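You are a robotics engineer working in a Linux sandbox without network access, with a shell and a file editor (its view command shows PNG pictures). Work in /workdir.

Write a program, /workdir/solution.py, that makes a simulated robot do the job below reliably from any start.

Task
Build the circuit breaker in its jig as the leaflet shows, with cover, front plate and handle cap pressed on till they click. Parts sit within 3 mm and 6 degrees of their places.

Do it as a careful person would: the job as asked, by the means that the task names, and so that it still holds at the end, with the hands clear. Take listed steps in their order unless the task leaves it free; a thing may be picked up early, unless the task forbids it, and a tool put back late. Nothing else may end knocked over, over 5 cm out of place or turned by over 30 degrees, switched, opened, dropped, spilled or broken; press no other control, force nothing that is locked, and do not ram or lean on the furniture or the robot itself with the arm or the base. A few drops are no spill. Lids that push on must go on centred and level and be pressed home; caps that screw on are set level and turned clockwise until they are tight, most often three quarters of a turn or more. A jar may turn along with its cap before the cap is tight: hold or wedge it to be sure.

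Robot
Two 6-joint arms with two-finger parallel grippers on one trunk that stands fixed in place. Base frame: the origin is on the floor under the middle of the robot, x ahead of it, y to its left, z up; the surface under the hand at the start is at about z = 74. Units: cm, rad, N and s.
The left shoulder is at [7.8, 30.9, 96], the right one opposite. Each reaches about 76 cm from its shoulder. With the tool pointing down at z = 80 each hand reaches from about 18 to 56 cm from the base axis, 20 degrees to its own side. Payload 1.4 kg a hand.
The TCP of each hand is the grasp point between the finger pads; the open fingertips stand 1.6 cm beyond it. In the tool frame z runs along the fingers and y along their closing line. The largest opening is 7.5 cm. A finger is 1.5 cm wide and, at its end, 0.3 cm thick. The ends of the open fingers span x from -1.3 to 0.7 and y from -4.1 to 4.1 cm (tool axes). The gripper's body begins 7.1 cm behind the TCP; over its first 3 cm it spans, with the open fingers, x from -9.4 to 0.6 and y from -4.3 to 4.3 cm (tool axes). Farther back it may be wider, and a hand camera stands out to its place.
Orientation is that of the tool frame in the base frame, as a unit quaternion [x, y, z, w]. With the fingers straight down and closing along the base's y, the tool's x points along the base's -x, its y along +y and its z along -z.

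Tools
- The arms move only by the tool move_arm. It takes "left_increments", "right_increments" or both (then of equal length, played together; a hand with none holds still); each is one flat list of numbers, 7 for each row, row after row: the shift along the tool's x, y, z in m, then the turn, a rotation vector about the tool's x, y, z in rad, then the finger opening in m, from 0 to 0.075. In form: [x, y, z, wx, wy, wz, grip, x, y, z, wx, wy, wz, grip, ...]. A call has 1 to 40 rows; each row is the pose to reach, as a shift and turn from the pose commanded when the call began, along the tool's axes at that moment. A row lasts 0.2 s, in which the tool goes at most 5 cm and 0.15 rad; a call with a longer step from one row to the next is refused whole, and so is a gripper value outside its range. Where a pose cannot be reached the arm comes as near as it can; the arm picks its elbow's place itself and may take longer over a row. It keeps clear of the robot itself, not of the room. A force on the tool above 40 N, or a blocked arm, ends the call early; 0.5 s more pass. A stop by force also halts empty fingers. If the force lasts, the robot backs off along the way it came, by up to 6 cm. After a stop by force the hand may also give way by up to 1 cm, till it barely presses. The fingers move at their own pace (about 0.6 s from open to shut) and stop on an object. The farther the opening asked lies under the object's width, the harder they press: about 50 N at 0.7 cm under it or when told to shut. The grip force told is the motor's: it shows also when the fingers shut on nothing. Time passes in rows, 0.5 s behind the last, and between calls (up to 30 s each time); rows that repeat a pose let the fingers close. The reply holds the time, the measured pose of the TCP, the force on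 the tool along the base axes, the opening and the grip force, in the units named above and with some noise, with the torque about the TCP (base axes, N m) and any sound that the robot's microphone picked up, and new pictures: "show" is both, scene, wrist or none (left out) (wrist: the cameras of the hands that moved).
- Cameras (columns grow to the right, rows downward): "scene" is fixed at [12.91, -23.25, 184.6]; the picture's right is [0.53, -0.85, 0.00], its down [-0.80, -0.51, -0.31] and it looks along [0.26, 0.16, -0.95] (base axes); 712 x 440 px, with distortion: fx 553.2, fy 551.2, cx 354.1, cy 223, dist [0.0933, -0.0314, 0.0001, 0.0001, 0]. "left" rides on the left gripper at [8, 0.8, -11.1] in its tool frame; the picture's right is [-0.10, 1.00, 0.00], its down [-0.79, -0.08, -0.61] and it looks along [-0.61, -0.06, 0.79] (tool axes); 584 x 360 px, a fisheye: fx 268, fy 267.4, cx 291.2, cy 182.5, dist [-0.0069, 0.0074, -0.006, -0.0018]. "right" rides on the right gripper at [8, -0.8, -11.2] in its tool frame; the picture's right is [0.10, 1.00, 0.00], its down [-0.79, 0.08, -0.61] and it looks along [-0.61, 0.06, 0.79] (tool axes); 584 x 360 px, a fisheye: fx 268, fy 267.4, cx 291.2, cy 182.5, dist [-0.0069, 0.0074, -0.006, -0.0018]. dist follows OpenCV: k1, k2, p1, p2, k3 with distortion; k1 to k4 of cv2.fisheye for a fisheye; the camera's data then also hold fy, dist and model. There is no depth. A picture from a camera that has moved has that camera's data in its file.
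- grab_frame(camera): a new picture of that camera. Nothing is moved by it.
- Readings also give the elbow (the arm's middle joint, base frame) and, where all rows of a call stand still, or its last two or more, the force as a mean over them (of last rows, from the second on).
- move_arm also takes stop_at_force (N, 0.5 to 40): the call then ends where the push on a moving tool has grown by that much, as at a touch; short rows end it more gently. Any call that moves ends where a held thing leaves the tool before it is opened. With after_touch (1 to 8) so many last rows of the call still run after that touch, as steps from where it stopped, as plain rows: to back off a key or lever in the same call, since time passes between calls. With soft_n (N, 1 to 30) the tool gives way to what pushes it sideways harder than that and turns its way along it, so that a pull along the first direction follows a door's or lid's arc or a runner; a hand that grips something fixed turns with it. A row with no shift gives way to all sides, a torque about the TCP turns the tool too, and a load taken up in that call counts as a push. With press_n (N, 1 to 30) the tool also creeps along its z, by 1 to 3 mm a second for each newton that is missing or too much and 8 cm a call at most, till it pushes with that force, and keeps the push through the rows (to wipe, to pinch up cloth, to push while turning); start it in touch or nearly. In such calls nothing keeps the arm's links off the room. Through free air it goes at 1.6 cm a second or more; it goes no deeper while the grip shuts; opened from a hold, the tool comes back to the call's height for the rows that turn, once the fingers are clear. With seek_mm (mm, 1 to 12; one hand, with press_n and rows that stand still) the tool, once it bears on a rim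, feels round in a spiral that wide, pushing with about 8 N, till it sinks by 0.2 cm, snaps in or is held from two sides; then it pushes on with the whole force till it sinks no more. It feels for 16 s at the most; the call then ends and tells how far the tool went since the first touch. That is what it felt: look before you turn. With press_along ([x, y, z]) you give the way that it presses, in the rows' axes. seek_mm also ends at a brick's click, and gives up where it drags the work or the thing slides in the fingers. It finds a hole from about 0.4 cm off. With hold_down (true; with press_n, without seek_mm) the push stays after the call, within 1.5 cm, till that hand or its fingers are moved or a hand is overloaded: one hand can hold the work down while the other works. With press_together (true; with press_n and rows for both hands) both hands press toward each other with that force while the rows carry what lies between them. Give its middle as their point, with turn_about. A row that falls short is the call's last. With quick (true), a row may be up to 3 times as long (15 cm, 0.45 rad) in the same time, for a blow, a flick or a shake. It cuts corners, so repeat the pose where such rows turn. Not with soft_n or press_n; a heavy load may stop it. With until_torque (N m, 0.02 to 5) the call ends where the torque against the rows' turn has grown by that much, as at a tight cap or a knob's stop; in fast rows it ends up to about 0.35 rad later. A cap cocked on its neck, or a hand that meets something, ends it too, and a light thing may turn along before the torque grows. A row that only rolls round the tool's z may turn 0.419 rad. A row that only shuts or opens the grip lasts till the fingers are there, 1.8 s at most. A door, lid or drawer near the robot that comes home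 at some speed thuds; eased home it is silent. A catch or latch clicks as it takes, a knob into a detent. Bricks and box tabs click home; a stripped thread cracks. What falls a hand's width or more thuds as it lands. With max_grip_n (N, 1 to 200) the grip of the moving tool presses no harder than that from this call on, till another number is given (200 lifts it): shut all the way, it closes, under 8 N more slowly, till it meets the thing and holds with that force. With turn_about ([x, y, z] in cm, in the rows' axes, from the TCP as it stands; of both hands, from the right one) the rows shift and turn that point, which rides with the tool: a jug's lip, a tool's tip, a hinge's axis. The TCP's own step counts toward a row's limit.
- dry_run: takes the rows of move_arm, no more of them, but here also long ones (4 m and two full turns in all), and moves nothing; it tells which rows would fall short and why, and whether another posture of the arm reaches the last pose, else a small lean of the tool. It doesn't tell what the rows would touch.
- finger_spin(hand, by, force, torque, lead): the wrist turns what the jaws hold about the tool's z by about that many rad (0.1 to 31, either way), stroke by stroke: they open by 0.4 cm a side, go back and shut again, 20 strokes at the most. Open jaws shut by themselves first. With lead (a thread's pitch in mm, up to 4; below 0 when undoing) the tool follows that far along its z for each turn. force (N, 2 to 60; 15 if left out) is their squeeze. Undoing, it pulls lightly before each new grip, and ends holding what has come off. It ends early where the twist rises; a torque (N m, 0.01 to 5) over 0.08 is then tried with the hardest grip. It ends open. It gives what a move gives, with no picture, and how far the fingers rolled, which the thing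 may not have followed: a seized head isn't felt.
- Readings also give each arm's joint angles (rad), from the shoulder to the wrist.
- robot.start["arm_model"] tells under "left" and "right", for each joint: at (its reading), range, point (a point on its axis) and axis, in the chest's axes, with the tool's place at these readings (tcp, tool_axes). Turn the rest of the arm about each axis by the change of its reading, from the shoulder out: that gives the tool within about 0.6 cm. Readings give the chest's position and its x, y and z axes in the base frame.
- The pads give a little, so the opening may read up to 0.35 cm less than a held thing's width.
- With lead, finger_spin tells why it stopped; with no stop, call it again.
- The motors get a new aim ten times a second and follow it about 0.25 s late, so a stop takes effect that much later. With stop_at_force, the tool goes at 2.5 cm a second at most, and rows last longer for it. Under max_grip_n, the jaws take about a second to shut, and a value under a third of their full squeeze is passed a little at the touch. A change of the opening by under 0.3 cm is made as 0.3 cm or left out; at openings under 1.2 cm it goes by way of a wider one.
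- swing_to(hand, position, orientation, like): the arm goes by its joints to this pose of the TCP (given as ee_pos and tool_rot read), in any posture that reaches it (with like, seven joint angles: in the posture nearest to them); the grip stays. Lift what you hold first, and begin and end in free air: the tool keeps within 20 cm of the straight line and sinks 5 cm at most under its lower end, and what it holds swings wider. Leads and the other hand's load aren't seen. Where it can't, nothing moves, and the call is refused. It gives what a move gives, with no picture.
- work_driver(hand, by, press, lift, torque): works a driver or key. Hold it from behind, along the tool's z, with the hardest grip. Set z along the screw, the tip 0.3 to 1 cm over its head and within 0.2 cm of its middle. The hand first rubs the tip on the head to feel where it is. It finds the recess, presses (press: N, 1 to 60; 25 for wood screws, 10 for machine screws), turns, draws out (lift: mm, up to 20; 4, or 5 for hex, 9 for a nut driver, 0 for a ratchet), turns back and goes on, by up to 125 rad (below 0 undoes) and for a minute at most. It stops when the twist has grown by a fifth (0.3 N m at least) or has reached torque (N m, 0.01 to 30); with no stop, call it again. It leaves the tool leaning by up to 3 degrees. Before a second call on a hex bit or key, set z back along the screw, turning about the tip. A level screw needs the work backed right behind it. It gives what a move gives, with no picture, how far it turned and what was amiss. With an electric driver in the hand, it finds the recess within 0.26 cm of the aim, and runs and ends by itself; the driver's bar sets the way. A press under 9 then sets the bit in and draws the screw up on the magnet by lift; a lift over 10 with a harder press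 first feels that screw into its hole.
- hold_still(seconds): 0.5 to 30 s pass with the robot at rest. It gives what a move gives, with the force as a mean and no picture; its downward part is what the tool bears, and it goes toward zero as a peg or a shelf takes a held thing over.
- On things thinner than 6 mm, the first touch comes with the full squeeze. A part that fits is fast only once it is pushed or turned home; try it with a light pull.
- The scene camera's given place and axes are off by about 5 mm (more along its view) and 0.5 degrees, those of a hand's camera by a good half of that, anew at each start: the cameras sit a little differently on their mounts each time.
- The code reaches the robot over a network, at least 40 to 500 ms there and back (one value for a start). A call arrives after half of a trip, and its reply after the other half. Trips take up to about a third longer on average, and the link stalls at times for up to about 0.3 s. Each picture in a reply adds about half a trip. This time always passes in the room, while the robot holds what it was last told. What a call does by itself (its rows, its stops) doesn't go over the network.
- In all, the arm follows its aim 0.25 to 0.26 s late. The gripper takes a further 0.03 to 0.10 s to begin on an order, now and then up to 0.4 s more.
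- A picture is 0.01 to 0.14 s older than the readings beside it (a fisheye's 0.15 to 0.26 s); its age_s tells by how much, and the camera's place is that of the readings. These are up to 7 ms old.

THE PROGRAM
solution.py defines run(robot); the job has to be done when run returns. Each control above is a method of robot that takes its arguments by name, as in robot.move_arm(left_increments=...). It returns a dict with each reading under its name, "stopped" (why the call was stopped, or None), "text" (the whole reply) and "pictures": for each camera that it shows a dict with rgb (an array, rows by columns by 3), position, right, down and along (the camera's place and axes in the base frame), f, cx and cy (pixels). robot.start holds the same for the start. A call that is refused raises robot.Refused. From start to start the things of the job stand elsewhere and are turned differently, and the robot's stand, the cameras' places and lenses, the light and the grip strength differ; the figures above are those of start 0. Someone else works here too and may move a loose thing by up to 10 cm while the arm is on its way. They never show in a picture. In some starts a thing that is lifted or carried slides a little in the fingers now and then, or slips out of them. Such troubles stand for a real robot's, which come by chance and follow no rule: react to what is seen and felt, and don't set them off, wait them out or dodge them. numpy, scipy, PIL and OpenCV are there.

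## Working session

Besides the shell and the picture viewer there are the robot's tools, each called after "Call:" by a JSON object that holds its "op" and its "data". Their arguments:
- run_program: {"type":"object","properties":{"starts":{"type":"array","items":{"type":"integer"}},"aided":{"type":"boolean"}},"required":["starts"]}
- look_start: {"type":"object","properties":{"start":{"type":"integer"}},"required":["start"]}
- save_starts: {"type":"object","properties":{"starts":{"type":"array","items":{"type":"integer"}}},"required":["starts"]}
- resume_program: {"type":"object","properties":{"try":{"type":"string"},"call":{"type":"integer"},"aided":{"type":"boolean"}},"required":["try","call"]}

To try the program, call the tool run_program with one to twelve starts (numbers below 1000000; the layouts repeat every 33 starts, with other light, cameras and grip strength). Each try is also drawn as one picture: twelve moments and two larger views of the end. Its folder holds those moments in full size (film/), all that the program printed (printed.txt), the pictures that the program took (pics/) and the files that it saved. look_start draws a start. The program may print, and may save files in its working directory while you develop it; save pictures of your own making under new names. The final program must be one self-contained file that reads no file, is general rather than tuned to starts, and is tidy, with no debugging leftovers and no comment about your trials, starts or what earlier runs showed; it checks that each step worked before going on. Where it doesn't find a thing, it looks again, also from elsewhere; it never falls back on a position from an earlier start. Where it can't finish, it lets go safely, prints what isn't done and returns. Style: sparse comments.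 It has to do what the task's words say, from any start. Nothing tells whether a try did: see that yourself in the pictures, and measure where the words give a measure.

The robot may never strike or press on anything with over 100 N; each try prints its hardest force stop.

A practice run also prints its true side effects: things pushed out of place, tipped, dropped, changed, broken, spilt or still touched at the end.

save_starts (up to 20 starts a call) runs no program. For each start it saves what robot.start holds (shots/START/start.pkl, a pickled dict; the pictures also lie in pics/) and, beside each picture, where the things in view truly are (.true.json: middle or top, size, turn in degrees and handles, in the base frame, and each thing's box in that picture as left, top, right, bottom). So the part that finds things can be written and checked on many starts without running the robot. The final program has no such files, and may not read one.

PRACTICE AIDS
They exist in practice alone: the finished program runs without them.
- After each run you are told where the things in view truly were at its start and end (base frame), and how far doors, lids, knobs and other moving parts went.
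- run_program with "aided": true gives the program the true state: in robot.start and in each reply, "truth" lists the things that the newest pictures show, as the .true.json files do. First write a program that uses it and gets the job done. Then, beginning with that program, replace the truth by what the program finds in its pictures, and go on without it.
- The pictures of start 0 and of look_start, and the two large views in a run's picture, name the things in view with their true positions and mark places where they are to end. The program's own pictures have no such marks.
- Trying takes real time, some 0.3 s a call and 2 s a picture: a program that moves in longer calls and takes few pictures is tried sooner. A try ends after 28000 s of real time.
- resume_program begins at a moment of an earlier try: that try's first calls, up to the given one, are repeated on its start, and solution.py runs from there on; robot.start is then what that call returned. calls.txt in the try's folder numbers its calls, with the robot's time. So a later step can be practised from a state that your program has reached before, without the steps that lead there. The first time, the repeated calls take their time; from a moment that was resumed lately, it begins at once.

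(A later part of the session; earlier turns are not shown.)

```bash
cd /workdir && cat src/j_plan.py src/k_close.py
```

```text
# ---------------------------------------------------------------- planning a move

PAD = np.array([(x, 0, z) for z in np.arange(1.58, -0.8, -0.1) for x in np.arange(0.55, finger_at(z)[1], -0.1)])
LEANS = [*range(-180, 180, 10), -45, -35, 35, 45]
SPREADS = (0.3, 0.9, 1.5, 2.2)
BENCH = pose((50, 0, TABLE + 20))
DICE = np.random.default_rng(0)


class Grasps:
    """The ways to hold a kind of part: the tool's poses in the part's frame, before and after the fingers shut.

    Askew they reach farther: the fingers turn the part into line, or tilt a barrier in its slot.
    """

    def __init__(self, kind, askew=0):
        found, self.kind = [], kind
        for n, (axes, reluctance, *bounds) in enumerate(kind.holds):
            lo, hi = np.reshape(bounds, (3, 2)).T
            for axis, lean, flip in itertools.product(map('xy'.index, axes), LEANS, (0, 180)):
                tool = turn(EZ, 90 * (1 - axis)) @ turn(EY, lean) @ DOWN @ turn(EZ, flip)
                ticks = [np.linspace(a, b, 2 * int((b - a) / 1.2) + 3) for a, b in zip(lo, hi)]
                ticks[axis], ticks[2] = [(lo[axis] + hi[axis]) / 2], np.arange(hi[2] - 0.1, lo[2], -0.2)
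                tips = np.array(list(itertools.product(*ticks)))
                tools = shifted(np.tile(tool, (len(tips), 1, 1)), tips - 1.63 * tool[:3, 2])
                pads = apply(tools, PAD)
                on = ((pads > lo) & (pads < hi)).all(2)
                area = on.sum(1) * 0.01 + 1e-9
                middle = (pads * on[..., None]).sum(1) * 0.01 / area[:, None]
                cost = reluctance + 1.2 / area + 0.3 * np.linalg.norm((middle - kind.balance)[:, :2], axis=1)
                width, across = (hi - lo)[[axis, 1 - axis]]
                span = width + min(across, 3) * abs(np.sin(np.radians(askew)))
                for i in np.flatnonzero((area > 0.7) & (on[:, -len(PAD) // 8:].mean(1) < 0.2)):
                    slanted = pose(middle[i]) @ turn(EX if kind is BARRIER else EZ, askew) @ pose(-middle[i]) @ tools[i]
                    found.append((slanted, tools[i], width, span, cost[i] + abs(askew) / 10, hash((n, axis, lean, flip))))
        self.poses, self.shut, self.width, self.span, self.cost, self.family = map(np.array, zip(*found))

    @functools.lru_cache(None)
    def lying(self, rest):
        """How much wider than the part the fingers may open round it as it lies (0: they don't fit), and the gap under them."""
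        place = BENCH @ self.kind.rests[rest]
        relief, tools, (spread, gap) = Relief([(self.kind.shape, place, 0)]), place @ self.poses, np.zeros((2, len(self.cost)))
        i = np.flatnonzero((tools[:, 2, 2] < -0.3) & (np.abs(tools[:, 2, 1]) < 0.2))
        gap[i] = relief.gap(tools[i], np.minimum(self.span[i] + SPREADS[0] + 0.2, OPEN))
        i = np.flatnonzero(gap > 0.2)
        for more in SPREADS[1:]:
            i = i[relief.gap(tools[i], np.minimum(self.span[i] + more + 0.2, OPEN)) > 0.2]
            spread[i] = more
        return spread, gap

    def usable(self, rest):
        return self.lying(rest)[0] > 0

    def fitting(self, place, relief, i):
        """For the grasps i of a part that lies there: the cost of how tight it is, and the opening to come with."""
        tools, (own, gap) = place @ self.poses[i], self.lying(rest_of(self.kind, place))
        spread, left = np.zeros(len(i)), np.flatnonzero(own[i] > 0)
        for more in SPREADS:
            left = left[(own[i[left]] >= more) & (relief.gap(tools[left], np.minimum(self.span[i[left]] + more, OPEN)) > 0.2)]
            spread[left] = more
        cost = np.where(spread > 0.5, 0.5 / np.maximum(spread, 0.5) ** 2, np.inf) + 2 * np.maximum(0.6 - gap[i], 0)
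        return cost, np.minimum(self.span[i] + spread, OPEN)

    def leaders(self, cost, each=1):
        """The cheapest grasps of each family."""
        order = np.argsort(cost)[:np.isfinite(cost).sum()]
        return np.array([i for f in np.unique(self.family[order]) for i in order[self.family[order] == f][:each]], int)


class Pinches(Grasps):
    """The ways to take up a barrier that lies flat: by its edges, with the fingertips on the table."""

    def __init__(self):
        ways = itertools.product((0.9, 1.7), (-90, 90), (0, 15, -15, 30, -30), (0, 180))
        self.poses = np.array([pose(EZ * z) @ turn(EX, side + lean) @ turn(EZ, 90) @ DOWN @ turn(EZ, flip) @ pose(EZ * -1.5)
                               for z, side, lean, flip in ways])
        self.kind, self.shut, self.family, self.cost = BARRIER, self.poses, np.arange(len(self.poses)), np.zeros(len(self.poses))
        self.width = self.span = self.cost + 2 * BARRIER.shape.hi[0]

    def lying(self, rest):
        return 1.5 * ((BARRIER.rests[rest] @ self.poses)[:, 2, 2] < -0.5), np.ones(len(self.poses))

    def fitting(self, place, relief, i):
        return super().fitting(shifted(place, EZ * 0.6), relief, i)


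grasps_of, PINCHES = functools.lru_cache(None)(Grasps), Pinches()


def rest_of(kind, place):
    return int(np.argmax([rest[2, :3] @ place[2, :3] for rest in kind.rests]))


def strain(arm, tools, rise, fussy=1.0):
    """What it costs to work at these poses and up to that far over them. A stretched arm is unsteady."""
    low, high, lean = arm.aim(tools), arm.aim(shifted(tools, EZ * rise)), tilt(tools @ DOWN)
    room = np.minimum(arm.chain.room(low), arm.chain.room(high))
    awkward = (lean / 45) ** 2 + (lean / 60) ** 6 + 8 * np.maximum(0.8 - np.minimum(low, high)[..., 2], 0) ** 2
    return np.where(room > 0.03, fussy * awkward + 0.03 / np.maximum(room, 0.03), np.inf)


class Plan:
    """One move of a part with one hand: to its seat (goal in the jig, with a drop), to the table or to the other hand (onward)."""

    def __init__(self, cost, thing, arm=None, grasps=None, i=0, opening=0, goal=None, drop=None, onward=None):
        self.cost, self.thing, self.arm, self.opening = cost, thing, arm, opening
        self.goal, self.drop, self.onward = goal, drop, onward
        if grasps:
            self.grasp, self.shut, self.width, self.span = grasps.poses[i], grasps.shut[i], grasps.width[i], grasps.span[i]
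            self.grasps, self.family = grasps, grasps.family[i]

    def shun(self):
        self.grasps.cost[self.grasps.family == self.family] += 0.6


def cheapest(plans):
    return min(plans, key=lambda plan: plan.cost)


def seatings(world, kind, seat):
    """For each arm and each way round: (arm, goal, cost of each grasp, how far each must let the part drop)."""
    grasps, relief, found = grasps_of(kind, 0), world.relief(), []
    for goal, arm in itertools.product(seat @ np.array(kind.turns), world.arms):
        tools = world.jig.place @ goal @ grasps.poses
        cost, drop = np.full((2, len(tools)), np.inf)
        i = np.flatnonzero(grasps.usable(0))
        cost[i] = grasps.cost[i] + strain(arm, tools[i], kind.gates[0, 0] + 3, 2)
        i = i[np.isfinite(cost[i])]
        drop[i] = np.maximum(0.15 - relief.gap(tools[i], grasps.width[i] + 0.5), 0)
        i = i[drop[i] <= kind.drop]
        worst = np.minimum(*[relief.gap(tools[i] @ pose(EX * s), grasps.width[i] + 0.5) for s in (-0.25, 0.25)])
        cost[i] += 2 * np.clip(0.4 - worst - kind.drop, 0, 0.6)
        found.append((arm, goal, np.where(drop <= kind.drop, cost + drop, np.inf), drop))
    return found


def takings(world, thing, grasps, relief):
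    """The cost of each grasp for each arm where the thing lies, and the openings."""
    i = np.flatnonzero(grasps.usable(rest_of(thing.kind, thing.place)))
    cost, opening = np.full((2, len(grasps.cost)), np.inf), np.zeros(len(grasps.cost))
    cost[:, i] = [strain(arm, thing.place @ grasps.poses[i], 2.5) for arm in world.arms]
    i = np.flatnonzero(np.isfinite(cost).any(0))
    tight, opening[i] = grasps.fitting(thing.place, relief, i)
    cost[:, i] += tight
    return dict(zip(world.arms, cost)), opening


def direct(world, thing, seated, askew=0):
    grasps, plans = grasps_of(thing.kind, askew), []
    taken, opening = takings(world, thing, grasps, world.relief([thing]))
    for arm, goal, cost, drop in seated:
        i = np.argmin(cost + taken[arm])
        plans.append(Plan(cost[i] + taken[arm][i] + abs(askew) / 5, thing, arm, grasps, i, opening[i], goal, drop[i]))
    return cheapest(plans)


def free_spots(kind, relief):
    clear = cv2.distanceTransform((relief.fine[::5, ::5] <= TABLE).astype(np.uint8), cv2.DIST_L2, 3) / 2
    x, y = np.indices(clear.shape) / 2 + Relief.CORNER[:, None, None]
    merit = np.minimum(clear - norm(np.ptp(kind.shape.points, axis=0)[:2]) / 2, 4) - np.hypot(x - 40, y / 2) / 50
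    merit[(x < 25) | (x > 56) | (np.abs(y) > 45)], spots = -9, []
    while len(spots) < 16 and merit.max() > 0.6:
        i = np.unravel_index(merit.argmax(), merit.shape)
        spots.append(np.array([x[i], y[i], TABLE]))
        merit[np.hypot(x - x[i], y - y[i]) < 8] = -9
    return spots


def relay(world, thing, seated=(), rest=0, askew=0, skip=()):
    """The best move to a free spot on the table; with seated, the first of the two that bring the part to its seat."""
    kind, relief = thing.kind, world.relief([thing, *skip])
    grasps, lying = grasps_of(kind, askew), kind.rests[rest]
    taken, opening = takings(world, thing, grasps, relief)
    over = np.cross(lying[:3, :3] @ thing.place[2, :3], EZ)  # a part that is turned over is left to fall the last bit
    tipped = pose(r=rot(over * 0.25)) @ lying
    tipped = shifted(tipped, -EZ * apply(tipped, kind.shape.points)[:, 2].min())
    spots = np.array([shifted(turn(EZ, a), spot) @ pose(-apply(lying, kind.shape.centre) * (1, 1, 0))
                      for spot in free_spots(kind, relief) for a in range(0, 360, 15)]).reshape(-1, 4, 4)

    def legs(ways, options, posture, each):
        found = [(arm, ways.leaders(np.where(ways.usable(rest), cost, np.inf), each), cost) for arm, cost in options]
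        return [(arm, ways, posture, i, cost[i] + strain(arm, spots[:, None] @ posture @ ways.shut[i], 2.5))
                for arm, i, cost in found if len(i)]

    def checked(found, k):
        results = []
        for arm, ways, posture, i, cost in found:
            few = np.argsort(cost[k])[:8]
            total = cost[k, few] + ways.fitting(spots[k] @ posture, relief, i[few])[0]
            results.append((total.min(), arm, i[few[total.argmin()]]))
        return min(results, key=lambda r: r[0])

    best = Plan(np.inf, thing)
    first = len(spots) and legs(grasps, [(arm, cost + grasps.cost) for arm, cost in taken.items()], tipped, 2)
    second = first and legs(grasps_of(kind, 0), [(arm, cost) for arm, _, cost, _ in seated], lying, 1)
    if not first or seated and not second:
        return best
    far = np.linalg.norm(spots[:, :3, 3] - thing.place[:3, 3], axis=1)
    extra = 1 + (far / 100 if seated else DICE.random(len(spots)) + 9 * (far < 8))
    bound = extra + 0.5 * np.min([leg[-1].min(1) for leg in first], 0) + np.min([leg[-1].min(1) for leg in second] or [0], 0)
    for k in np.argsort(bound)[:60]:
        if bound[k] < best.cost:
            cost, arm, i = checked(first, k)
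            total = extra[k] + 0.5 * cost + (checked(second, k)[0] if seated else 0)
            if total < best.cost:
                best = Plan(total, thing, arm, grasps, i, opening[i], spots[k] @ tipped)
    return best


def detour(world, thing, seated):
    """A move to a spot from where the part can be brought to its seat in two more; else one that rights it a little."""
    kind, best = thing.kind, Plan(np.inf, thing)
    rests = [k for k in np.argsort([-rest[2, 2] for rest in kind.rests]) if kind.rests[k][2, 2] > thing.place[2, 2] - 0.1]
    for rest in rests:
        for _ in range(6):
            plan = relay(world, thing, rest=rest)
            if np.isinf(plan.cost):
                break
            plan.cost += min(relay(world, Thing(kind, plan.goal), seated, skip=[thing]).cost, 20)
            best = cheapest([best, plan])
            if best.cost < 6:
                return best
    return best


def extent(tools, opening, way):
    """How far along that way the hand takes up room at each of these poses."""
    own = way @ tools[:, :3, :3]
    return tools[:, :3, 3] @ way + np.maximum((own @ HAND_POINTS.T).max(1) + 1.2, (own @ finger_points(opening).T).max(1) + 0.5)


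def passing(world, thing, askew, taker, goal, cost, drop):
    """The best move of a barrier to the other hand, with a plane between the two hands."""
    giver, relief, best = next(arm for arm in world.arms if arm is not taker), world.relief([thing]), Plan(np.inf, thing)
    first, second = PINCHES if tilt(thing.place) > 45 else grasps_of(BARRIER, askew), grasps_of(BARRIER, 0)
    taken, opening = takings(world, thing, first, relief)
    i, j = np.flatnonzero(np.isfinite(taken[giver])), np.flatnonzero(np.isfinite(cost))
    for bearing in range(0, 360, 90) if len(i) and len(j) else ():
        ways = [(turn(EZ, bearing) @ turn(EY, -rise))[:3, 0] for rise in (0, 8, 16, 30, 45)]
        ends = np.array([extent(first.shut[i], opening[i].max(), way) for way in ways])
        begins = np.array([-extent(second.poses[j], 2.5, -way) for way in ways])
        borders = np.arange(-2, 7, 0.4)[:, None, None]
        for x, y, yaw in itertools.product((30, 38), (-7, 0, 7), (-25, 0, 25)):
            place = pose((x, y, TABLE + 13)) @ turn(EZ, yaw - bearing - 90 * np.sign(giver.chain.base[1]))
            offered = place @ first.shut[i]
            giving = (first.cost + taken[giver])[i] + strain(giver, offered, 1, 0.2)
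            giving[relief.over(apply(offered, HAND_POINTS[::3]), relief.wide) < 2] = np.inf
            giving = np.where(ends < borders, giving, np.inf).reshape(-1, len(i))
            taking = np.where(begins > borders, cost[j] + strain(taker, place @ second.poses[j], 6, 0.3), np.inf).reshape(-1, len(j))
            totals = 2 + abs(yaw) / 100 + giving.min(1) + taking.min(1)
            k = totals.argmin()
            if totals[k] < best.cost:
                a, b = i[giving[k].argmin()], j[taking[k].argmin()]
                onward = Plan(0, thing, taker, second, b, 2.5, goal, drop[b])
                best = Plan(totals[k], thing, giver, first, a, opening[a], place, onward=onward)
    return best


def by_stages(world, things, seated, best):
    """Tries the ways over other spots on the table, and moving a neighbour away, while the best plan is poor."""
    for askew, enough in ((0, 3.2), (15, 7), (-15, 7), (30, 12), (-30, 12)):
        if best.cost > enough:
            best = cheapest([best] + [relay(world, thing, seated, 0, askew) for thing in things])
    for thing in things:
        if best.cost > 7:
            best = cheapest([best, detour(world, thing, seated)])
        others = [t for t in world.loose() if t is not thing and norm(t.middle - thing.middle) < 20]
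        for other in sorted(others, key=lambda t: norm(t.middle - thing.middle)):
            if np.isinf(best.cost) and any(np.isfinite(relay(world, thing, seated, 0, a, [other]).cost) for a in (0, 15, -15)):
                best = relay(world, other, rest=rest_of(other.kind, other.place))
    return best


def by_hands(world, things, seated, best, seat):
    """A barrier does not stand on the table: it changes hands in the air, or comes over from the slot beside its seat."""
    for askew in (0, 7, -7):
        if best.cost > 6:
            best = cheapest([best] + [direct(world, thing, seated, askew) for thing in things])
        if best.cost > 8 + abs(askew) / 3:
            best = cheapest([best] + [passing(world, thing, askew, *seating) for thing in things for seating in seated])
    beside = world.occupant(BARRIER, shifted(seat, EY * POLE))
    return direct(world, beside, seated) if beside and np.isinf(best.cost) else best


def plan_move(world, things, seat):
    """The next move that brings one of these parts nearer to the seat."""
    seated = seatings(world, things[0].kind, seat)
    if not np.isfinite([cost for _, _, cost, _ in seated]).any():
        raise Trouble('its place cannot be reached')
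    best = cheapest(direct(world, thing, seated) for thing in things)
    best = by_hands(world, things, seated, best, seat) if things[0].kind is BARRIER else by_stages(world, things, seated, best)
    if np.isinf(best.cost):
        raise Trouble('it cannot be taken hold of where it lies', things[0].middle)
    return best


# ---------------------------------------------------------------- close looks

def line_of_sight(view, fit):
    sight = apply(fit.place, fit.focus) - view.place[:3, 3]
    return sight / norm(sight)


def levelled(view, fit, like):
    """How far to move a fit along its line of sight to the height of `like`: a part's size tells its distance poorly."""
    sight = line_of_sight(view, fit)
    return sight * (apply(like, fit.focus) - apply(fit.place, fit.focus))[2] / sight[2]


def sight(world, view, thing, place, reach):
    """The thing near that place, as a close picture shows it: (score, place)."""
    shape, hidden = thing.kind.shape, world.scene(view, [thing])
    middle = pose(apply(place, shape.centre))
    poses = [middle @ turn(EZ, a) @ inv(middle) @ place for a in (0, -10, 10, -20, 20)]
    likeness, guess = search(view, shape, poses, reach, hidden)[0]
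    fit = Fit(view, [(shape, place)] + hidden, 0, (2, 2, 0.25, 0.004, 0.004, 0.3), (6, 4, 3, 2, 2, 2), guess=guess)
    say('   sight %.2f+%.2f' % (likeness, fit.score), (fit.place - place)[:3, 3], '%.1f' % heading(fit.place @ inv(place)))
    return likeness + fit.score, shifted(fit.place, levelled(view, fit, place))


def confirm(world, view, thing):
    """Corrects the place of a part from a close picture."""
    score, place = sight(world, view, thing, thing.place, 0.8 if thing.host else 1.5)
    if score < 1.0:
        raise Trouble('the %s is not where it was' % thing.kind.name, thing.middle)
    world.move(thing, place)


def intruder(world, view, point, radius, own=None):
    """Whether something that is not known stands near a point."""
    spots = [spot for spot in blobs(world, [view], 3.5) if norm((spot - point)[:2]) < radius]
    return any(not own or cv2.pointPolygonTest(footprint(own), tuple(spot[:2]), True) < -1 for spot in spots)


def lettering(view, kind, place):
    """How well the top of a part matches its label, read upright."""
    text, width = kind.label
    ink = cv2.putText(np.zeros((120, 300), np.uint8), text, (20, 90), cv2.FONT_HERSHEY_SIMPLEX, 3, 255, 13)
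    x, y, w, h = cv2.boundingRect(ink)
    ink = cv2.resize(ink[y:y + h, x:x + w], (int(width / 0.04), 15), interpolation=cv2.INTER_AREA)
    ink = cv2.GaussianBlur(np.pad(ink, 3).astype(np.float32), (0, 0), 1.2)
    x, y = np.meshgrid(np.arange(0.6, -0.61, -0.04), np.arange(1, -1.01, -0.04), indexing='ij')
    top = np.stack([x, y, 0 * x + kind.shape.hi[2]], -1)
    seen = view.sample(view.pixels(apply(place, top)).reshape(*x.shape, 2))[..., 0]
    return np.abs(cv2.matchTemplate(seen, ink, cv2.TM_CCOEFF_NORMED)).max()


def white_line(world, view, thing, place):
    """Above 0 if the picture shows the line on the top of the cap so placed, below 0 if it shows none."""
    x, y = np.meshgrid(np.linspace(-0.5, 0.5, 21), np.linspace(-0.6, 0.6, 7), indexing='ij')
    points, eye = apply(place, np.c_[x.ravel(), y.ravel(), np.full(x.size, CAP.shape.hi[2])]), view.place[:3, 3]
    far = np.linalg.norm(points - eye, axis=1)
    rays = (points - eye) / far[:, None]
    if rays.mean(0) @ place[:3, 2] > -0.25 or (cast(world.scene(view, [thing]), eye, rays)[0] < far).mean() > 0.1:
        return 0
    red, green, _ = view.sample(view.pixels(points).reshape(*x.shape, 2)).mean(1).T
    pale = green / (red + 1)
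    ridge = pale - np.maximum(np.minimum.accumulate(pale), np.minimum.accumulate(pale[::-1])[::-1])
    return np.clip((ridge.max() - 0.08) * 20, -1.5, 2.5)


def examine(world, thing):
    """Settles which way round a part stands that looks much the same when turned."""
    kind, evidence = thing.kind, np.zeros(len(thing.kind.twins))
    for arm, bearing in itertools.product(world.nearest_arms(thing.middle), (0, 90, -90, 45, -45, 130, -130)):
        views = world.look(arm, thing.middle, 16, 0, 25 if kind is CAP else 10, bearing)
        for view in clearest(world, views, thing.middle, kind.shape.radius, [thing]):
            if kind is TOGGLE:
                scores = np.array([sight(world, view, thing, way, 1.5)[0] for way in thing.place @ kind.twins])
                if scores.max() < 0.65:
                    raise Trouble('the %s is not where it was' % kind.name, thing.middle)
                evidence += 8 * scores
                continue
            confirm(world, view, thing)
            evidence += [10 * lettering(view, kind, way) if kind.label else white_line(world, view, thing, way)
                         for way in thing.place @ kind.twins]
        say('   examine', kind.name, evidence)
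        if np.diff(np.sort(evidence))[-1] > 1:
            break
    world.move(thing, thing.place @ kind.twins[evidence.argmax()])
    thing.sure = True


def look_again(world, spot):
    """Forgets the loose parts round a spot that are no longer there, and finds them anew."""
    spot, views = np.r_[spot[:2], TABLE], []
    for arm, (far, lean, bearing) in itertools.product(world.nearest_arms(spot), ((30, 0, 0), (26, 10, 60), (26, 10, -60))):
        if len(views) < 3:
            views += world.look(arm, spot, far, 0, lean, bearing)
    for thing in world.loose():
        seeing = clearest(world, views, thing.middle, thing.kind.shape.radius, [thing])[:3]
        if seeing and norm(thing.middle - spot) < 18:
            score, fits = judge(world, thing, seeing, 1.0)
            say('   still there?', thing.kind.name, thing.middle, '%.2f' % score)
            if score < 1.0 or norm(thing.middle[:2] - spot[:2]) < 1:
                world.things.remove(thing)
    for fallen in (False, True):
        detect(world, views, fallen)
    say('   looked again; missing', [k.name for k in missing(world)])


def look_everywhere(world):
    """Looks over the whole table for what is missing, from other places each time."""
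    views = [view for arm in world.arms for spot in SURVEY[arm.side]
             for view in world.look(arm, np.r_[spot + DICE.uniform(-5, 5, 2), TABLE], 28, DICE.uniform(-40, 40))]
    for fallen in (False, True):
        detect(world, views, fallen)
    say('   looked everywhere; missing', [k.name for k in missing(world)])


def texture(view):
    detail = np.log(view.rgb + 15)
    detail -= cv2.GaussianBlur(detail, (0, 0), 2.5)
    return detail / np.sqrt(cv2.GaussianBlur((detail ** 2).sum(2), (0, 0), 4) + 0.002)[..., None]


class Held(Thing):
    """A part in the fingers; its place is given in the tool's frame. vague: how much less sure that is than after a plain grip."""

    def __init__(self, world, arm, thing, guess):
        super().__init__(thing.kind, guess)
        self.width, self.bias, self.vague, view = arm.opening, np.zeros(3), 1, arm.picture()
        fit = self.fit(world, view, (0.4, 0.05, 0.3, 0.003, 0.006, 0.006), view.tool)
        self.bias = 0.6 * levelled(view, fit, thing.place) @ view.tool[:3, :3]
        change = untwist(inv(guess) @ shifted(inv(view.tool) @ fit.place, self.bias))
        self.local = guess @ twist(change * np.clip(fit.score / 0.3 - 1, 0, 1))
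        self.remember(view, fit)
        off = untwist(self.local @ inv(guess))
        say('   held %.2f' % fit.score, off[:3], np.degrees(off[3:]), 'bias %.2f' % self.bias[2])

    def shown(self, view):
        return self.kind.shape, view.tool @ shifted(self.local, -self.bias)

    def fit(self, world, view, spread, frame, guess=None):
        return Fit(view, [self.shown(view)] + world.scene(view, [self]), 0, spread, (8, 6, 4, 3, 2, 2), frame, guess)

    def remember(self, view, fit):
        window = np.stack(np.meshgrid(np.arange(120, 460), np.arange(60, 330)), -1)
        which = cast([self.shown(view), (hand(round(view.opening, 1)), view.tool)], view.place[:3, 3], view.rays(window))[3]
        part, fingers = (cv2.dilate(np.float32(which == k).reshape(window.shape[:2]), np.ones((n, n))) for k, n in ((0, 3), (1, 5)))
        self.mask = part * (1 - fingers)
        self.look = texture(view)[60:330, 120:460] * self.mask[..., None]
        self.score, self.sight = fit.score, line_of_sight(view, fit) @ view.tool[:3, :3]

    def still(self, view):
        """Whether the part shows on the very pixels that it did."""
        now = texture(view)[35:355, 114:466]
        scale = (self.look ** 2).sum() * cv2.matchTemplate((now ** 2).sum(2), self.mask, cv2.TM_CCORR)
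        match = cv2.matchTemplate(now, self.look, cv2.TM_CCORR) / np.sqrt(np.maximum(scale, 1e-6))
        say('   still %.2f of %.2f' % (match[24:27, 5:8].max(), match.max()))
        return match[24:27, 5:8].max() >= max(match.max(), 0.35)

    def slid(self, world, view):
        """Whether the part has slid in the fingers; if so, its place follows."""
        if self.still(view):
            return False
        shape, across = self.kind.shape, np.cross(view.tool[:3, 1], EZ)
        upright = pose(view.tool[:3, 3], np.c_[across / norm(across), view.tool[:3, 1], np.cross(across / norm(across), view.tool[:3, 1])])
        fit = self.fit(world, view, (0.1, 0.03, 0.4, 0.003, 0.02, 0.006), upright)
        if fit.score < 0.75 * self.score:
            poses = [view.tool @ turn(EY, a) @ self.local for a in (0, -10, 10, -20, 20, -35, 35)]
            others = [self.fit(world, view, (1, 0.03, 1, 0.003, 0.5, 0.006), upright, guess)
                      for _, guess in search(view, shape, poses, 1.5, world.scene(view, [self]))[:3]]
            fit = max([fit] + [other for other in others if other.score > fit.score + 0.15], key=lambda f: f.score)
        seen = shifted(inv(view.tool) @ fit.place, self.bias)
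        moved = np.sqrt((np.cross(apply(seen, shape.marks) - apply(self.local, shape.marks), self.sight) ** 2).sum(1).mean())
        off = untwist(seen @ inv(self.local))
        say('   hand %.2f' % fit.score, off[:3], np.degrees(off[3:]), 'moved %.2f' % moved)
        if fit.score < 0.4 or moved < 0.1:
            return False
        self.local, self.vague = seen, 1.6
        self.remember(view, fit)
        return True


def find_seat(world, view, kind, goal):
    """Where the picture puts a place in the jig."""
    jig, reaches = world.jig, (6, 4, 3, 2, 2, 2)
    shapes, frame = [(JIG.shape, jig.place)] + world.scene(view, [jig]), pose((jig.place @ goal)[:3, 3])
    fit = Fit(view, shapes, 0, (0.3, 0.3, 0.2, 0.004, 0.004, 0.008), reaches, frame)
    for step in (0.5, 1, 1.5):
        if fit.score < 0.66 - step / 8:
            fit = max([fit] + [Fit(view, shapes, 0, (0.6, 0.6, 0.3, 0.006, 0.006, 0.012), reaches, frame, shifted(jig.place, step * d))
                               for d in (EX, -EX, EY, -EY)], key=lambda f: f.score)
    if fit.score > 0.65:
        world.sightings.append(Sighting(view, jig, fit))
    place = fit.place if fit.score > 0.4 else jig.place
    off = untwist(inv(goal) @ inv(jig.place) @ fit.place @ goal)
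    say('   jig %.2f %d' % (fit.score, fit.seen), off[:3], np.degrees(off[3:]))
    for host in world.all(kind.host):
        shapes = [(host.kind.shape, place @ host.local)] + world.scene(view, [host])
        fit = Fit(view, shapes, 0, (0.06, 0.06, 0.002, 0.0002, 0.0002, 0.01), reaches[2:])
        off = untwist(inv(place @ host.kind.seats[0]) @ fit.place)
        say('   host %.2f %d' % (fit.score, fit.seen), off[:3], np.degrees(off[3:]))
        place = (fit.place if fit.score > 0.4 else place @ host.local) @ inv(host.kind.seats[0])
    return place @ goal


def shows_seated(world, view, thing):
    seat, shape = find_seat(world, view, thing.kind, thing.local), thing.kind.shape
    fit = Fit(view, [(shape, seat)] + world.scene(view, [thing]), 0, (0.3, 0.3, 0.3, 0.05, 0.05, 0.05), (8, 6, 4, 3, 2, 2))
    place = shifted(fit.place, levelled(view, fit, seat))
    off = untwist(inv(seat) @ place)
    say('   sits %.2f' % fit.score, off[:3], np.degrees(off[3:]), 'by size %.2f' % (fit.place - place)[2, 3])
    good = fit.score > 0.45 and norm(apply(place, fit.focus) - apply(seat, fit.focus)) < 0.3 and norm(off[3:]) < 0.09
    if good:
        thing.local = thing.local @ twist(np.clip(off, -0.12, 0.12) * (1, 1, 0, 0, 0, 1))
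    return good


def sits(world, arm, thing):
    """Whether a part that was let go sits in its place, as seen from over it or else from farther off; if not, the hand comes back."""
    back = arm.tool
    if shows_seated(world, arm.picture(), thing) or any(
            shows_seated(world, view, thing) for bearing in (0, 70, -70) for view in world.look(arm, thing.middle, 20, 0, 20, bearing)
            if clearest(world, [view], thing.middle + EZ * thing.kind.shape.centre[2], 1, [thing])):
        return True
    world.travel(arm, shifted(back, EZ * 2))
    arm.slide(back)
    return False
```

```bash
cd /workdir && cat src/a_base.py src/b_shape.py src/c_parts.py
```

```text
import functools
import itertools

import cv2
import numpy as np
from scipy import fft
from scipy.spatial import ConvexHull
from scipy.spatial.transform import Rotation

EX, EY, EZ = np.eye(3)
DOWN = np.diag([-1.0, 1, -1, 1])


# ---------------------------------------------------------------- geometry (cm, rad)

def skew(v):
    return np.array([[0, -v[2], v[1]], [v[2], 0, -v[0]], [-v[1], v[0], 0]])


def rot(v):
    angle = np.sqrt(np.dot(v, v))
    if angle < 1e-12:
        return np.eye(3)
    k = skew(np.asarray(v) / angle)
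    return np.eye(3) + np.sin(angle) * k + (1 - np.cos(angle)) * k @ k


def rotvec(r):
    v = np.stack([r[..., 2, 1] - r[..., 1, 2], r[..., 0, 2] - r[..., 2, 0], r[..., 1, 0] - r[..., 0, 1]], -1) / 2
    s, c = np.linalg.norm(v, axis=-1), (np.trace(r, axis1=-2, axis2=-1) - 1) / 2
    if np.min(c) < -0.99:
        return Rotation.from_matrix(r).as_rotvec()
    return v * (np.arctan2(s, c) / np.maximum(s, 1e-12))[..., None]


def pose(p=(0, 0, 0), r=None):
    t = np.eye(4)
    t[:3, 3] = p
    if r is not None:
        t[:3, :3] = r
    return t


def turn(axis, degrees):
    return pose(r=rot(axis * np.radians(degrees)))


def inv(t):
    back = np.array(t)
    back[..., :3, :3] = np.swapaxes(t[..., :3, :3], -1, -2)
    back[..., :3, 3:] = -back[..., :3, :3] @ t[..., :3, 3:]
    return back


def apply(t, points):
    points = np.asarray(points, float)
    if points.ndim == 1:
        return t[..., :3, :3] @ points + t[..., :3, 3]
    return points @ np.swapaxes(t[..., :3, :3], -1, -2) + t[..., None, :3, 3]


def twist(d):
    return pose(d[:3], rot(d[3:]))


def untwist(t):
    return np.concatenate([t[..., :3, 3], rotvec(t[..., :3, :3])], -1)


def adjoint(t):
    """Carries a twist from the frame t to the frame that t is given in."""
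    r = t[:3, :3]
    return np.block([[r, skew(t[:3, 3]) @ r], [0 * r, r]])


def shifted(t, d):
    moved = np.array(t)
    moved[..., :3, 3] += d
    return moved


def heading(t):
    return np.degrees(np.arctan2(t[1, 0] - t[0, 1], t[0, 0] + t[1, 1]))


def tilt(t):
    return np.degrees(np.arccos(np.clip(t[..., 2, 2], -1, 1)))


def wrap(degrees):
    return (degrees + 180) % 360 - 180


def norm(v):
    return float(np.linalg.norm(v))


class Trouble(Exception):
    """A step that did not work; with a spot, things there may not be as they are believed to be."""

    def __init__(self, text, spot=None):
        super().__init__(text)
        self.spot = spot

# ---------------------------------------------------------------- shapes

PAINT = {  # colour of an upper face and of a side face, with the mat as it is given here
    'mat': ((100, 160, 130), (65, 104, 85)), 'board': ((150, 88, 63), (84, 55, 38)),
    'black': ((62, 59, 60), (27, 26, 26)), 'hole': ((52, 50, 51), (30, 29, 28)),
    'steel': ((218, 210, 213), (108, 116, 108)), 'copper': ((224, 129, 74), (85, 63, 32)),
    'red': ((232, 74, 70), (121, 34, 27)), 'brown': ((155, 97, 70), (97, 56, 30)),
    'cream': ((243, 230, 210), (132, 125, 100)), 'white': ((250, 240, 243), (134, 134, 128)),
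    'orange': ((270, 146, 86), (150, 85, 40)), 'blue': ((105, 143, 222), (19, 66, 124)),
    'navy': ((51, 93, 170), (12, 40, 88)), 'yellow': ((258, 220, 78), (140, 118, 22)),
    'grey': ((165, 162, 165), (78, 83, 91)), 'mirror': ((185, 182, 183), (83, 107, 94)),
    'slate': ((80, 76, 78), (37, 34, 31)), 'brass': ((163, 140, 76), (95, 97, 43)),
    'stack': ((110, 112, 114), (62, 62, 60)), 'paper': ((230, 214, 203), (200, 188, 176)),
    'finger': ((55, 55, 55), (50, 52, 51)),
}
PAINTS = list(PAINT)
TONES = np.array(list(PAINT.values()), np.float32)
FINGER, METALS = PAINTS.index('finger'), [PAINTS.index(paint) for paint in ('steel', 'mirror', 'brass')]


def box(paint, x0, x1, y0, y1, z0, z1):
    return paint, np.array(list(itertools.product((x0, x1), (y0, y1), (z0, z1))), float)


def patch(paint, x0, x1, y0, y1, z):
    return box(paint, x0, x1, y0, y1, z - 0.01, z + 0.01)


def peg(paint, centre, radius, length, axis=2, sides=8):
    a = (np.arange(sides) + 0.5) * 2 * np.pi / sides
    ring = [(radius * np.cos(t), radius * np.sin(t), h) for h in (0, length) for t in a]
    return paint, np.roll(np.array(ring), axis + 1, axis=1) + centre


def mirrored(solids, axis=1):
    return solids + [(paint, v * (1 - 2 * np.eye(3)[axis])) for paint, v in solids]


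def spread(solids, offsets):
    return [(paint, v + o) for o in offsets for paint, v in solids]


class Shape:
    """A thing made of painted convex solids."""

    def __init__(self, solids, step=0.25):
        planes, first, paints, ends, sides, points, base = [], [], [], [], [], [], 0
        for paint, v in solids:
            faces = []
            for eq in ConvexHull(v).equations:
                if not any(np.abs(eq - f).max() < 1e-6 for f in faces):
                    faces.append(eq)
            faces = np.array(faces)
            on = np.abs(v @ faces[:, :3].T + faces[:, 3]) < 1e-6
            size = np.ptp(v, axis=0)
            thin = int(np.argmin(size))
            for i, j in itertools.combinations(range(len(v)), 2):
                shared = np.flatnonzero(on[i] & on[j])
                doubled = size[thin] < 0.05 and min(v[i, thin], v[j, thin]) < v[:, thin].mean()
                if len(shared) == 2 and not doubled and paint != 'finger':
                    ends.append((base + i, base + j))
                    sides.append(shared + len(planes) if size[thin] >= 0.05 else (-1, -1))
            first.append(len(planes))
            planes += list(faces)
            paints += [PAINTS.index(paint)] * len(faces)
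            points.append(v)
            base += len(v)
        self.solids, self.points = points, np.vstack(points)
        self.planes, self.paints, counts = np.array(planes), np.array(paints), np.diff(first + [len(planes)])
        self.groups = [np.array(first)[counts == n, None] + np.arange(n) for n in np.unique(counts)]
        self.lo, self.hi = self.points.min(0), self.points.max(0)
        self.centre, self.radius = (self.lo + self.hi) / 2, norm(self.hi - self.lo) / 2
        marks = []
        for (i, j), faces in zip(ends, sides):
            n = int(norm(self.points[i] - self.points[j]) / step + 0.4)
            marks += [(i, j, *faces, (k + 0.5) / n) for k in range(n)]
        marks = np.array(marks).reshape(-1, 5)
        self.ends, self.sides, self.share = marks[:, :2].astype(int), marks[:, 2:4].astype(int), marks[:, 4:]
        a, b = self.points[self.ends[:, 0]], self.points[self.ends[:, 1]]
        self.marks = a + (b - a) * self.share
        self.tangents = (b - a) / np.linalg.norm(b - a, axis=1, keepdims=True)

    def cast(self, origin, rays):
        """Distance to the first face along each ray (own frame), and that face."""
        gap = self.planes[:, :3] @ origin + self.planes[:, 3]
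        scaled = (-self.planes[:, :3] / np.where(gap == 0, 1e-9, gap)[:, None]).astype(np.float32)
        rays = np.ascontiguousarray(rays.T, np.float32)
        nearest, face = np.full(rays.shape[1], 1e-6, np.float32), np.zeros(rays.shape[1], int)
        for group in self.groups:
            ranked = np.take_along_axis(group, np.argsort(-gap[group], 1), 1)
            count = np.maximum((gap[group] > 0).sum(1, keepdims=True), 1)
            front = np.take_along_axis(ranked, np.minimum(np.arange(count.max()), count - 1), 1).T
            back = np.take_along_axis(ranked, np.maximum(np.arange(count.min(), group.shape[1]), count), 1).T
            entering = (scaled[front.ravel()] @ rays).reshape(*front.shape, -1)  # inverse distances
            enter = entering.min(0)
            enter *= enter > (scaled[back.ravel()] @ rays).reshape(*back.shape, -1).max(0)
            i = np.flatnonzero(enter.max(0) > nearest)
            solid = enter[:, i].argmax(0)
            nearest[i], face[i] = enter[solid, i], front[entering[:, solid, i].argmin(0), solid]
        return 1 / nearest, face


def cast(things, origin, rays):
    """Depth, paint, upward part of the normal and thing met by each ray; the mat where none is met."""
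    n = len(rays)
    depth, paint, which = np.full(n, 1e4), np.zeros(n, int), np.full(n, -1)
    normal = np.tile(EZ, (n, 1))
    for k, (shape, t) in enumerate(things):
        to = apply(t, shape.centre) - origin
        near = np.flatnonzero(to @ to - np.maximum(rays @ to, 0) ** 2 < shape.radius ** 2)
        for part in np.array_split(near, len(near) // 2000 + 1) if len(near) else ():
            d, face = shape.cast(apply(inv(t), origin), rays[part] @ t[:3, :3])
            hit = d < depth[part]
            i, face = part[hit], face[hit]
            depth[i], paint[i], which[i] = d[hit], shape.paints[face], k
            normal[i] = shape.planes[face, :3] @ t[:3, :3].T
    return depth, paint, normal, which


def tone(paint, normal):
    up = np.clip(normal[:, 2:], 0, 1)
    return TONES[paint, 0] * up + TONES[paint, 1] * (1 - up)



# ---------------------------------------------------------------- the kit
# Parts are given as they stand in the breaker: x away from the robot, y to the left, z from their foot.

TABLE, POLE = 74.0, 3.4
SLOTS = (-3.9, -1.3, 1.3, 3.9)
POLES = [(0, k * POLE, 0) for k in (-1, 0, 1)]


def bolt(x, y, z):
    return [peg('steel', (x, y, z), 0.67, 0.08, sides=12), peg('hole', (x, y, z), 0.48, 0.54, sides=6)]


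def lug(inner, outer):
    return [box('steel', inner, outer, -1, 1, 0.35, 3.2), peg('hole', ((inner + outer) / 2, 0, 3.3), 0.29, 0.02, sides=6),
            peg('hole', (outer - 0.01, 0, 1.4), 0.71, 0.02, axis=0, sides=10)]


def jig_solids():
    quarter = bolt(7.9, 7.3, 0.81) + [
        box('steel', 6.79, 9.11, 5.41, 6.12, 0.81, 2.04), box('steel', 8.41, 9.11, 3.89, 5.41, 0.81, 2.04),
        box('black', 0.7, 6.95, 1.6, 1.8, 1.31, 3.62), box('black', 7.03, 7.22, 1.21, 2.19, 1.31, 3.62),
        box('black', 7.22, 8.25, 1.21, 1.4, 1.31, 3.62), box('black', 7.22, 8.25, 2, 2.19, 1.31, 3.62),
        box('black', 2.2, 2.34, 4.62, 4.98, 1.31, 3.62), box('black', 8, 8.25, 2.19, 4.98, 0.81, 1.92)]
    half = [box('black', -8.25, 8.25, 4.98, 5.25, 0.81, 3.62), box('black', -0.7, 0.7, 1.6, 1.8, 1.31, 2.36)]
    for x in (-6.19, -2.83, 3.22, 6.18):
        half += [box('black', x - 0.07, x + 0.07, y0, y1, 1.31, 3.62) for y0, y1 in ((1.24, 2.16), (4.64, 4.98))]
    return (mirrored(mirrored(quarter, 0) + half) + mirrored([box('black', 8, 8.25, -1.21, 1.21, 0.81, 1.92)], 0)
            + spread([patch('board', -5.61, -3.4, -0.81, 0.81, 1.31)], POLES)
            + [box('board', -9.46, 9.46, -8.32, 8.32, 0, 0.81), box('black', -8.24, 8.24, -5.24, 5.24, 0.81, 1.31),
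               box('black', 2.09, 2.31, -4.98, 4.98, 1.31, 1.8)])


def cover_solids():
    half = [box('white', -1.57, 1.57, 4.58, 5.26, 0.85, 3.63), box('white', -1.57, 1.57, 0.8, 2.26, 0.85, 3.63),
            box('grey', -1.57, 1.57, 2.26, 4.58, 2.2, 2.4), box('black', -1.2, 1.2, 0.8, 1.68, 3.63, 5.13)]
    end = [box('white', 1.57, 6.31, -5.26, 5.26, 0.85, 3.63), box('black', 1.2, 1.78, -1.68, 1.68, 3.63, 5.13)]
    vents = [patch('hole', x - 0.12, x + 0.12, -1.09, 1.09, 3.63) for x in (3.8, 4.4, 5, 5.6)]
    tabs = mirrored(mirrored([box('white', 1.35, 2.1, 4.65, 4.9, 0, 0.85)], 0))
    return (mirrored(half) + mirrored(end, 0) + spread(vents, POLES) + tabs
            + [patch('orange', -5.81, -3.31, 1.01, 4.41, 3.63)])


class Kind:
    """What a thing looks like, where it belongs and how it may be held.

    seats: places in the jig. holds: (closing axes, reluctance, bounds of the block that is held).
    gates: (height over the seat at which it meets a guide, play along x, play along y). drop: how far it may slide in
    by itself. host: the part that it goes onto. twins: (axis, angles) of the turns after which it looks much the same.
    """

    def __init__(self, name, solids, marker, count=1, seats=(), holds=(), gates=(), drop=0.0, turns=(0,), host=None,
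                 clicks=False, twins=None, label=None):
        self.name, self.shape, self.marker, self.count = name, Shape(solids), PAINTS.index(marker), count
        self.seats = [pose(s[:3]) @ turn(EZ, s[3] if len(s) > 3 else 0) for s in seats]
        self.holds, self.gates, self.drop, self.host, self.clicks, self.label = holds, np.array(gates), drop, host, clicks, label
        self.turns, middle = [turn(EZ, a) for a in turns], pose(self.shape.centre)
        self.twins = twins and np.array([middle @ turn(twins[0], a) @ inv(middle) for a in twins[1]])
        bounds = np.array([(v.min(0), v.max(0)) for v in self.shape.solids])
        bulk = np.ptp(bounds, axis=1).prod(1)
        self.balance = bulk @ bounds.mean(1) / bulk.sum()
        faces = np.unique(ConvexHull(self.shape.points).equations.round(4), axis=0)
        heights = -faces[:, :3] @ self.balance - faces[:, 3]
        stable = (heights[:, None] * (faces[:, :3] @ faces[:, :3].T) <= heights + 1e-3).all(1)
        self.rests = [np.eye(4)]
        for face in faces[stable & (heights < 1.5 * self.balance[2])]:
            if all(rest[2, :3] @ face[:3] > -0.95 for rest in self.rests):
                axis = np.cross(EZ, face[:3]) if face[2] < 0.999 else EY
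                self.rests.append(pose((0, 0, -face[3]), rot(axis / norm(axis) * np.arccos(-face[2]))))


JIG = Kind('jig', jig_solids(), 'board')
RACK_SOLIDS = [box('navy', -6.5, 6.5, -2.2, 2.2, 0, 0.5)] + mirrored(bolt(5.67, 0, 0.5), 0) + spread(
    mirrored([box('navy', 0.24, 0.55, -1.6, 1.6, 0.5, 2)], 0), [(x, 0, 0) for x in SLOTS])
RACK = Kind('rack', RACK_SOLIDS, 'navy', seats=[(x, 0, 0.5, 90) for x in SLOTS])
FULL_RACK = Kind('rack', RACK_SOLIDS + [box('grey', x - 0.14, x + 0.14, -2.75, 2.75, 0.5, 6.1) for x in SLOTS], 'navy')
CONTACT = Kind('fixed contact', lug(1.27, 2.75) + [
    box('copper', -2.75, 2.75, -1.01, 1.01, 0, 0.35), box('steel', -2.47, -1.85, -0.37, 0.37, 0.35, 0.51)],
    'copper', 3, [(5.16, y, 1.31) for y in (0, POLE, -POLE)],
    [('xy', 0, 1.27, 2.75, -1, 1, 0, 3.2)], [(2.31, 0.6, 0.22), (0.55, 0.1, 0.12)], drop=0.1)
SPLITTER = Kind('splitter pack', mirrored([
    box('red', -1.29, 1.29, 1.29, 1.51, 0, 3.95), box('steel', -1.12, -0.02, 0.65, 1.29, 3.8, 3.9),
    box('stack', -1.12, -0.02, 0.65, 1.29, 0.2, 3.8)]) + [
    box('red', 1.2, 1.29, -1.29, 1.29, 0, 3.75), box('steel', -0.02, 1.26, -1.29, 1.29, 3.8, 3.9),
    box('stack', -0.02, 1.2, -1.29, 1.29, 0.2, 3.8)],
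    'red', 3, [(4.7, y, 1.8) for y in (0, POLE, -POLE)],
    [('y', 0, -1.29, 1.29, -1.51, 1.51, 0, 3.95), ('x', 0.2, -1.29, 1.29, 0.65, 1.51, 0, 3.9),
     ('x', 0.2, -1.29, 1.29, -1.51, -0.65, 0, 3.9)], [(1.82, 0.11, 0.11)], drop=1.15)
TRIP = Kind('trip unit', lug(-0.97, -2.45) + mirrored([box('brown', -0.53, 2.45, 1.3, 1.51, 0, 4.25)]) + [
    box('steel', -0.36, 2.45, -1.3, 1.3, 4.1, 4.25), peg('blue', (1.36, 0, 4.25), 0.53, 0.06, sides=10),
    box('brown', 2.25, 2.45, -1.3, 1.3, 0, 1.15), box('copper', -2.45, -0.1, -1, 1, 0, 0.35),
    box('hole', -0.2, 2.2, -1.3, 1.3, 0.35, 4.1), box('stack', 2.2, 2.3, -0.8, 0.8, 1.15, 4.1)],
    'brown', 3, [(-5.46, y, 1.31) for y in (0, POLE, -POLE)],
    [('y', 0, -0.53, 2.45, -1.51, 1.51, 0, 4.25), ('x', 0.5, -0.53, 2.45, -1.51, 1.51, 0, 4.25),
     ('y', 0.3, -2.45, -0.97, -1, 1, 0, 3.2)], [(2.31, 0.12, 0.11), (0.55, 0.12, 0.12)], drop=1.3)
CROSSBAR = Kind('contact crossbar', spread([
    box('cream', -2.65, -0.67, -1.08, 1.08, 0, 2.5), patch('copper', -2.36, -0.67, -0.34, 0.34, 2.5),
    box('copper', -0.67, 2.64, -0.4, 0.4, 0.45, 1.17)], POLES) + [box('cream', -2.27, -1.05, -4.88, 4.88, 0.1, 1.32)],
    'cream', 1, [(1.66, 0, 2.28)], [('xy', 0, -2.65, -0.67, y - 1.08, y + 1.08, 0, 2.5) for _, y, _ in POLES],
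    [(3, 0.38, 0.2), (1.24, 0.1, 0.1)], drop=0.4)
TOGGLE = Kind('toggle mechanism', mirrored([
    box('mirror', -2.14, -0.4, 1.21, 1.48, 0, 4.55), box('mirror', 0.96, 2.14, 1.21, 1.48, 0, 4.55),
    box('mirror', -0.4, 0.96, 1.21, 1.48, 2.3, 4.55), box('hole', -1.7, 1.82, 0.41, 1.21, 3.8, 4.54)]) + [
    box('mirror', 0, 0.52, -0.39, 0.39, 4.55, 7.45), box('steel', -2.07, 2.04, -0.4, 0.4, 4.25, 4.56),
    box('brass', -2.04, -1.74, -1.21, 1.21, 4, 4.3), box('brass', 1.8, 2.1, -1.21, 1.21, 4, 4.3)],
    'hole', 1, [(-0.28, 0, 1.31)], [('y', 0, -2.14, 2.14, -1.48, 1.48, 2.3, 4.55), ('xy', 1, 0, 0.52, -0.39, 0.39, 4.55, 7.45)],
    [(4.25, 0.55, 0.5), (3.47, 1, 0.13), (2.3, 0.1, 0.11)], drop=0.4, twins=(EZ, (0, 180)))
COVER = Kind('cover', cover_solids(), 'orange', 1, [(0, 0, 2.77)], [('xy', 0, -1.78, 1.78, -1.68, 1.68, 3.63, 5.13)],
             [(2.1, 0.12, 0.15), (0.9, 0.1, 0.1)], clicks=True)
TERMINALS = [peg('brass', (x, y, 2.15), 0.22, 0.03, sides=6) for x in (-1.02, 1.02) for y in (-0.6, 0, 0.6)]
ALARM, SHUNT = (
    Kind(name, [box(paint, -1.5, 1.5, -1.1, 1.1, 0, 2.15)] + TERMINALS, paint, 1, [(0, y, 5.17)],
         [('xy', 0, -1.5, 1.5, -1.1, 1.1, 0, 2.15)], [(1.23, 0.09, 0.09)], drop=0.6, host=COVER, twins=(EZ, (0, 180)), label=label)
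    for name, paint, y, label in (('alarm switch', 'yellow', 3.42, ('AL', 1.15)), ('shunt release', 'blue', -3.42, ('SHT', 1.5))))
PLATE = Kind('front plate', mirrored([
    box('slate', -2.7, 2.7, 1.8, 5.03, 1.17, 1.37), box('slate', -2.7, 2.7, 4.83, 5.03, 0, 1.17)]) + mirrored([
    box('slate', 2.5, 2.7, -4.83, 4.83, 0, 1.17), box('slate', 1.88, 2.7, -1.8, 1.8, 1.17, 1.37)], 0) + [
    patch('orange', -2.68, -2.07, -4.9, 4.9, 1.37)],
    'orange', 1, [(0, 0, 6.4)], [('x', 0, -2.7, 2.7, -5.03, 5.03, 0, 1.37)], [(0.95, 0.5, 0.25), (0.4, 0.1, 0.1)],
    host=COVER, clicks=True)
CAP = Kind('handle cap', [box('red', -0.65, 0.65, -1.09, 1.09, 0, 2.18)], 'red', 1, [(-0.02, 0, 7.9)],
           [('xy', 0, -0.65, 0.65, -1.09, 1.09, 0, 2.18)], [(0.86, 0.08, 0.08)], turns=(0, 180), host=TOGGLE, clicks=True,
           twins=(EX, (0, 90, 180, 270)))
BARRIER = Kind('phase barrier', [box('grey', -2.75, -1.96, -0.25, 0.25, 0, 5.6), box('grey', -1.96, 2.75, -0.14, 0.14, 0, 5.6)],
               'grey', 4, [(x, y, 1.31, a) for x, a in ((10.03, 0), (-10.03, 180)) for y in (1.7, -1.7)],
               [('y', 0, -1.96, 2.75, -0.14, 0.14, 0, 5.6)], [(2.31, 0.12, 0.08)])
LEAFLET = Kind('leaflet', [('paper', apply(turn(EY, -60), box('paper', 0, 29.7, -21, 21, -0.3, 0)[1]))], 'paper')
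STAND = Shape([box('paper', x, 19, -21, 21, 0, min(1.73 * x + 1, 26)) for x in np.arange(0, 15, 0.5)], step=99)
ORDER = [CONTACT, SPLITTER, TRIP, CROSSBAR, TOGGLE, COVER, ALARM, SHUNT, PLATE, CAP, BARRIER]


SECTIONS = np.array([(-6.1, 0.48, -6.92, 0.34, 2.48), (-4.73, 0.51, -5.78, 0.26, 2.44),  # z, both x, both y of a finger
                     (-0.61, 0.59, -2.34, 0.02, 0.66), (1.63, 0.63, -0.47, 0, 0.31)])


def finger_at(z):
    return [np.interp(z, SECTIONS[:, 0], column) for column in SECTIONS.T[1:]]


def finger_solids(opening, paint):
    rings = [[(x, opening / 2 + y, s[0]) for x in s[1:3] for y in s[3:]] for s in SECTIONS]
    return mirrored([(paint, np.array(a + b)) for a, b in zip(rings, rings[1:])])


PALM = [box('finger', -9.4, 0.8, -5, 5, -10, -6.1), box('finger', -7.6, -1.2, -3.2, 3.2, -26, -10)]
```

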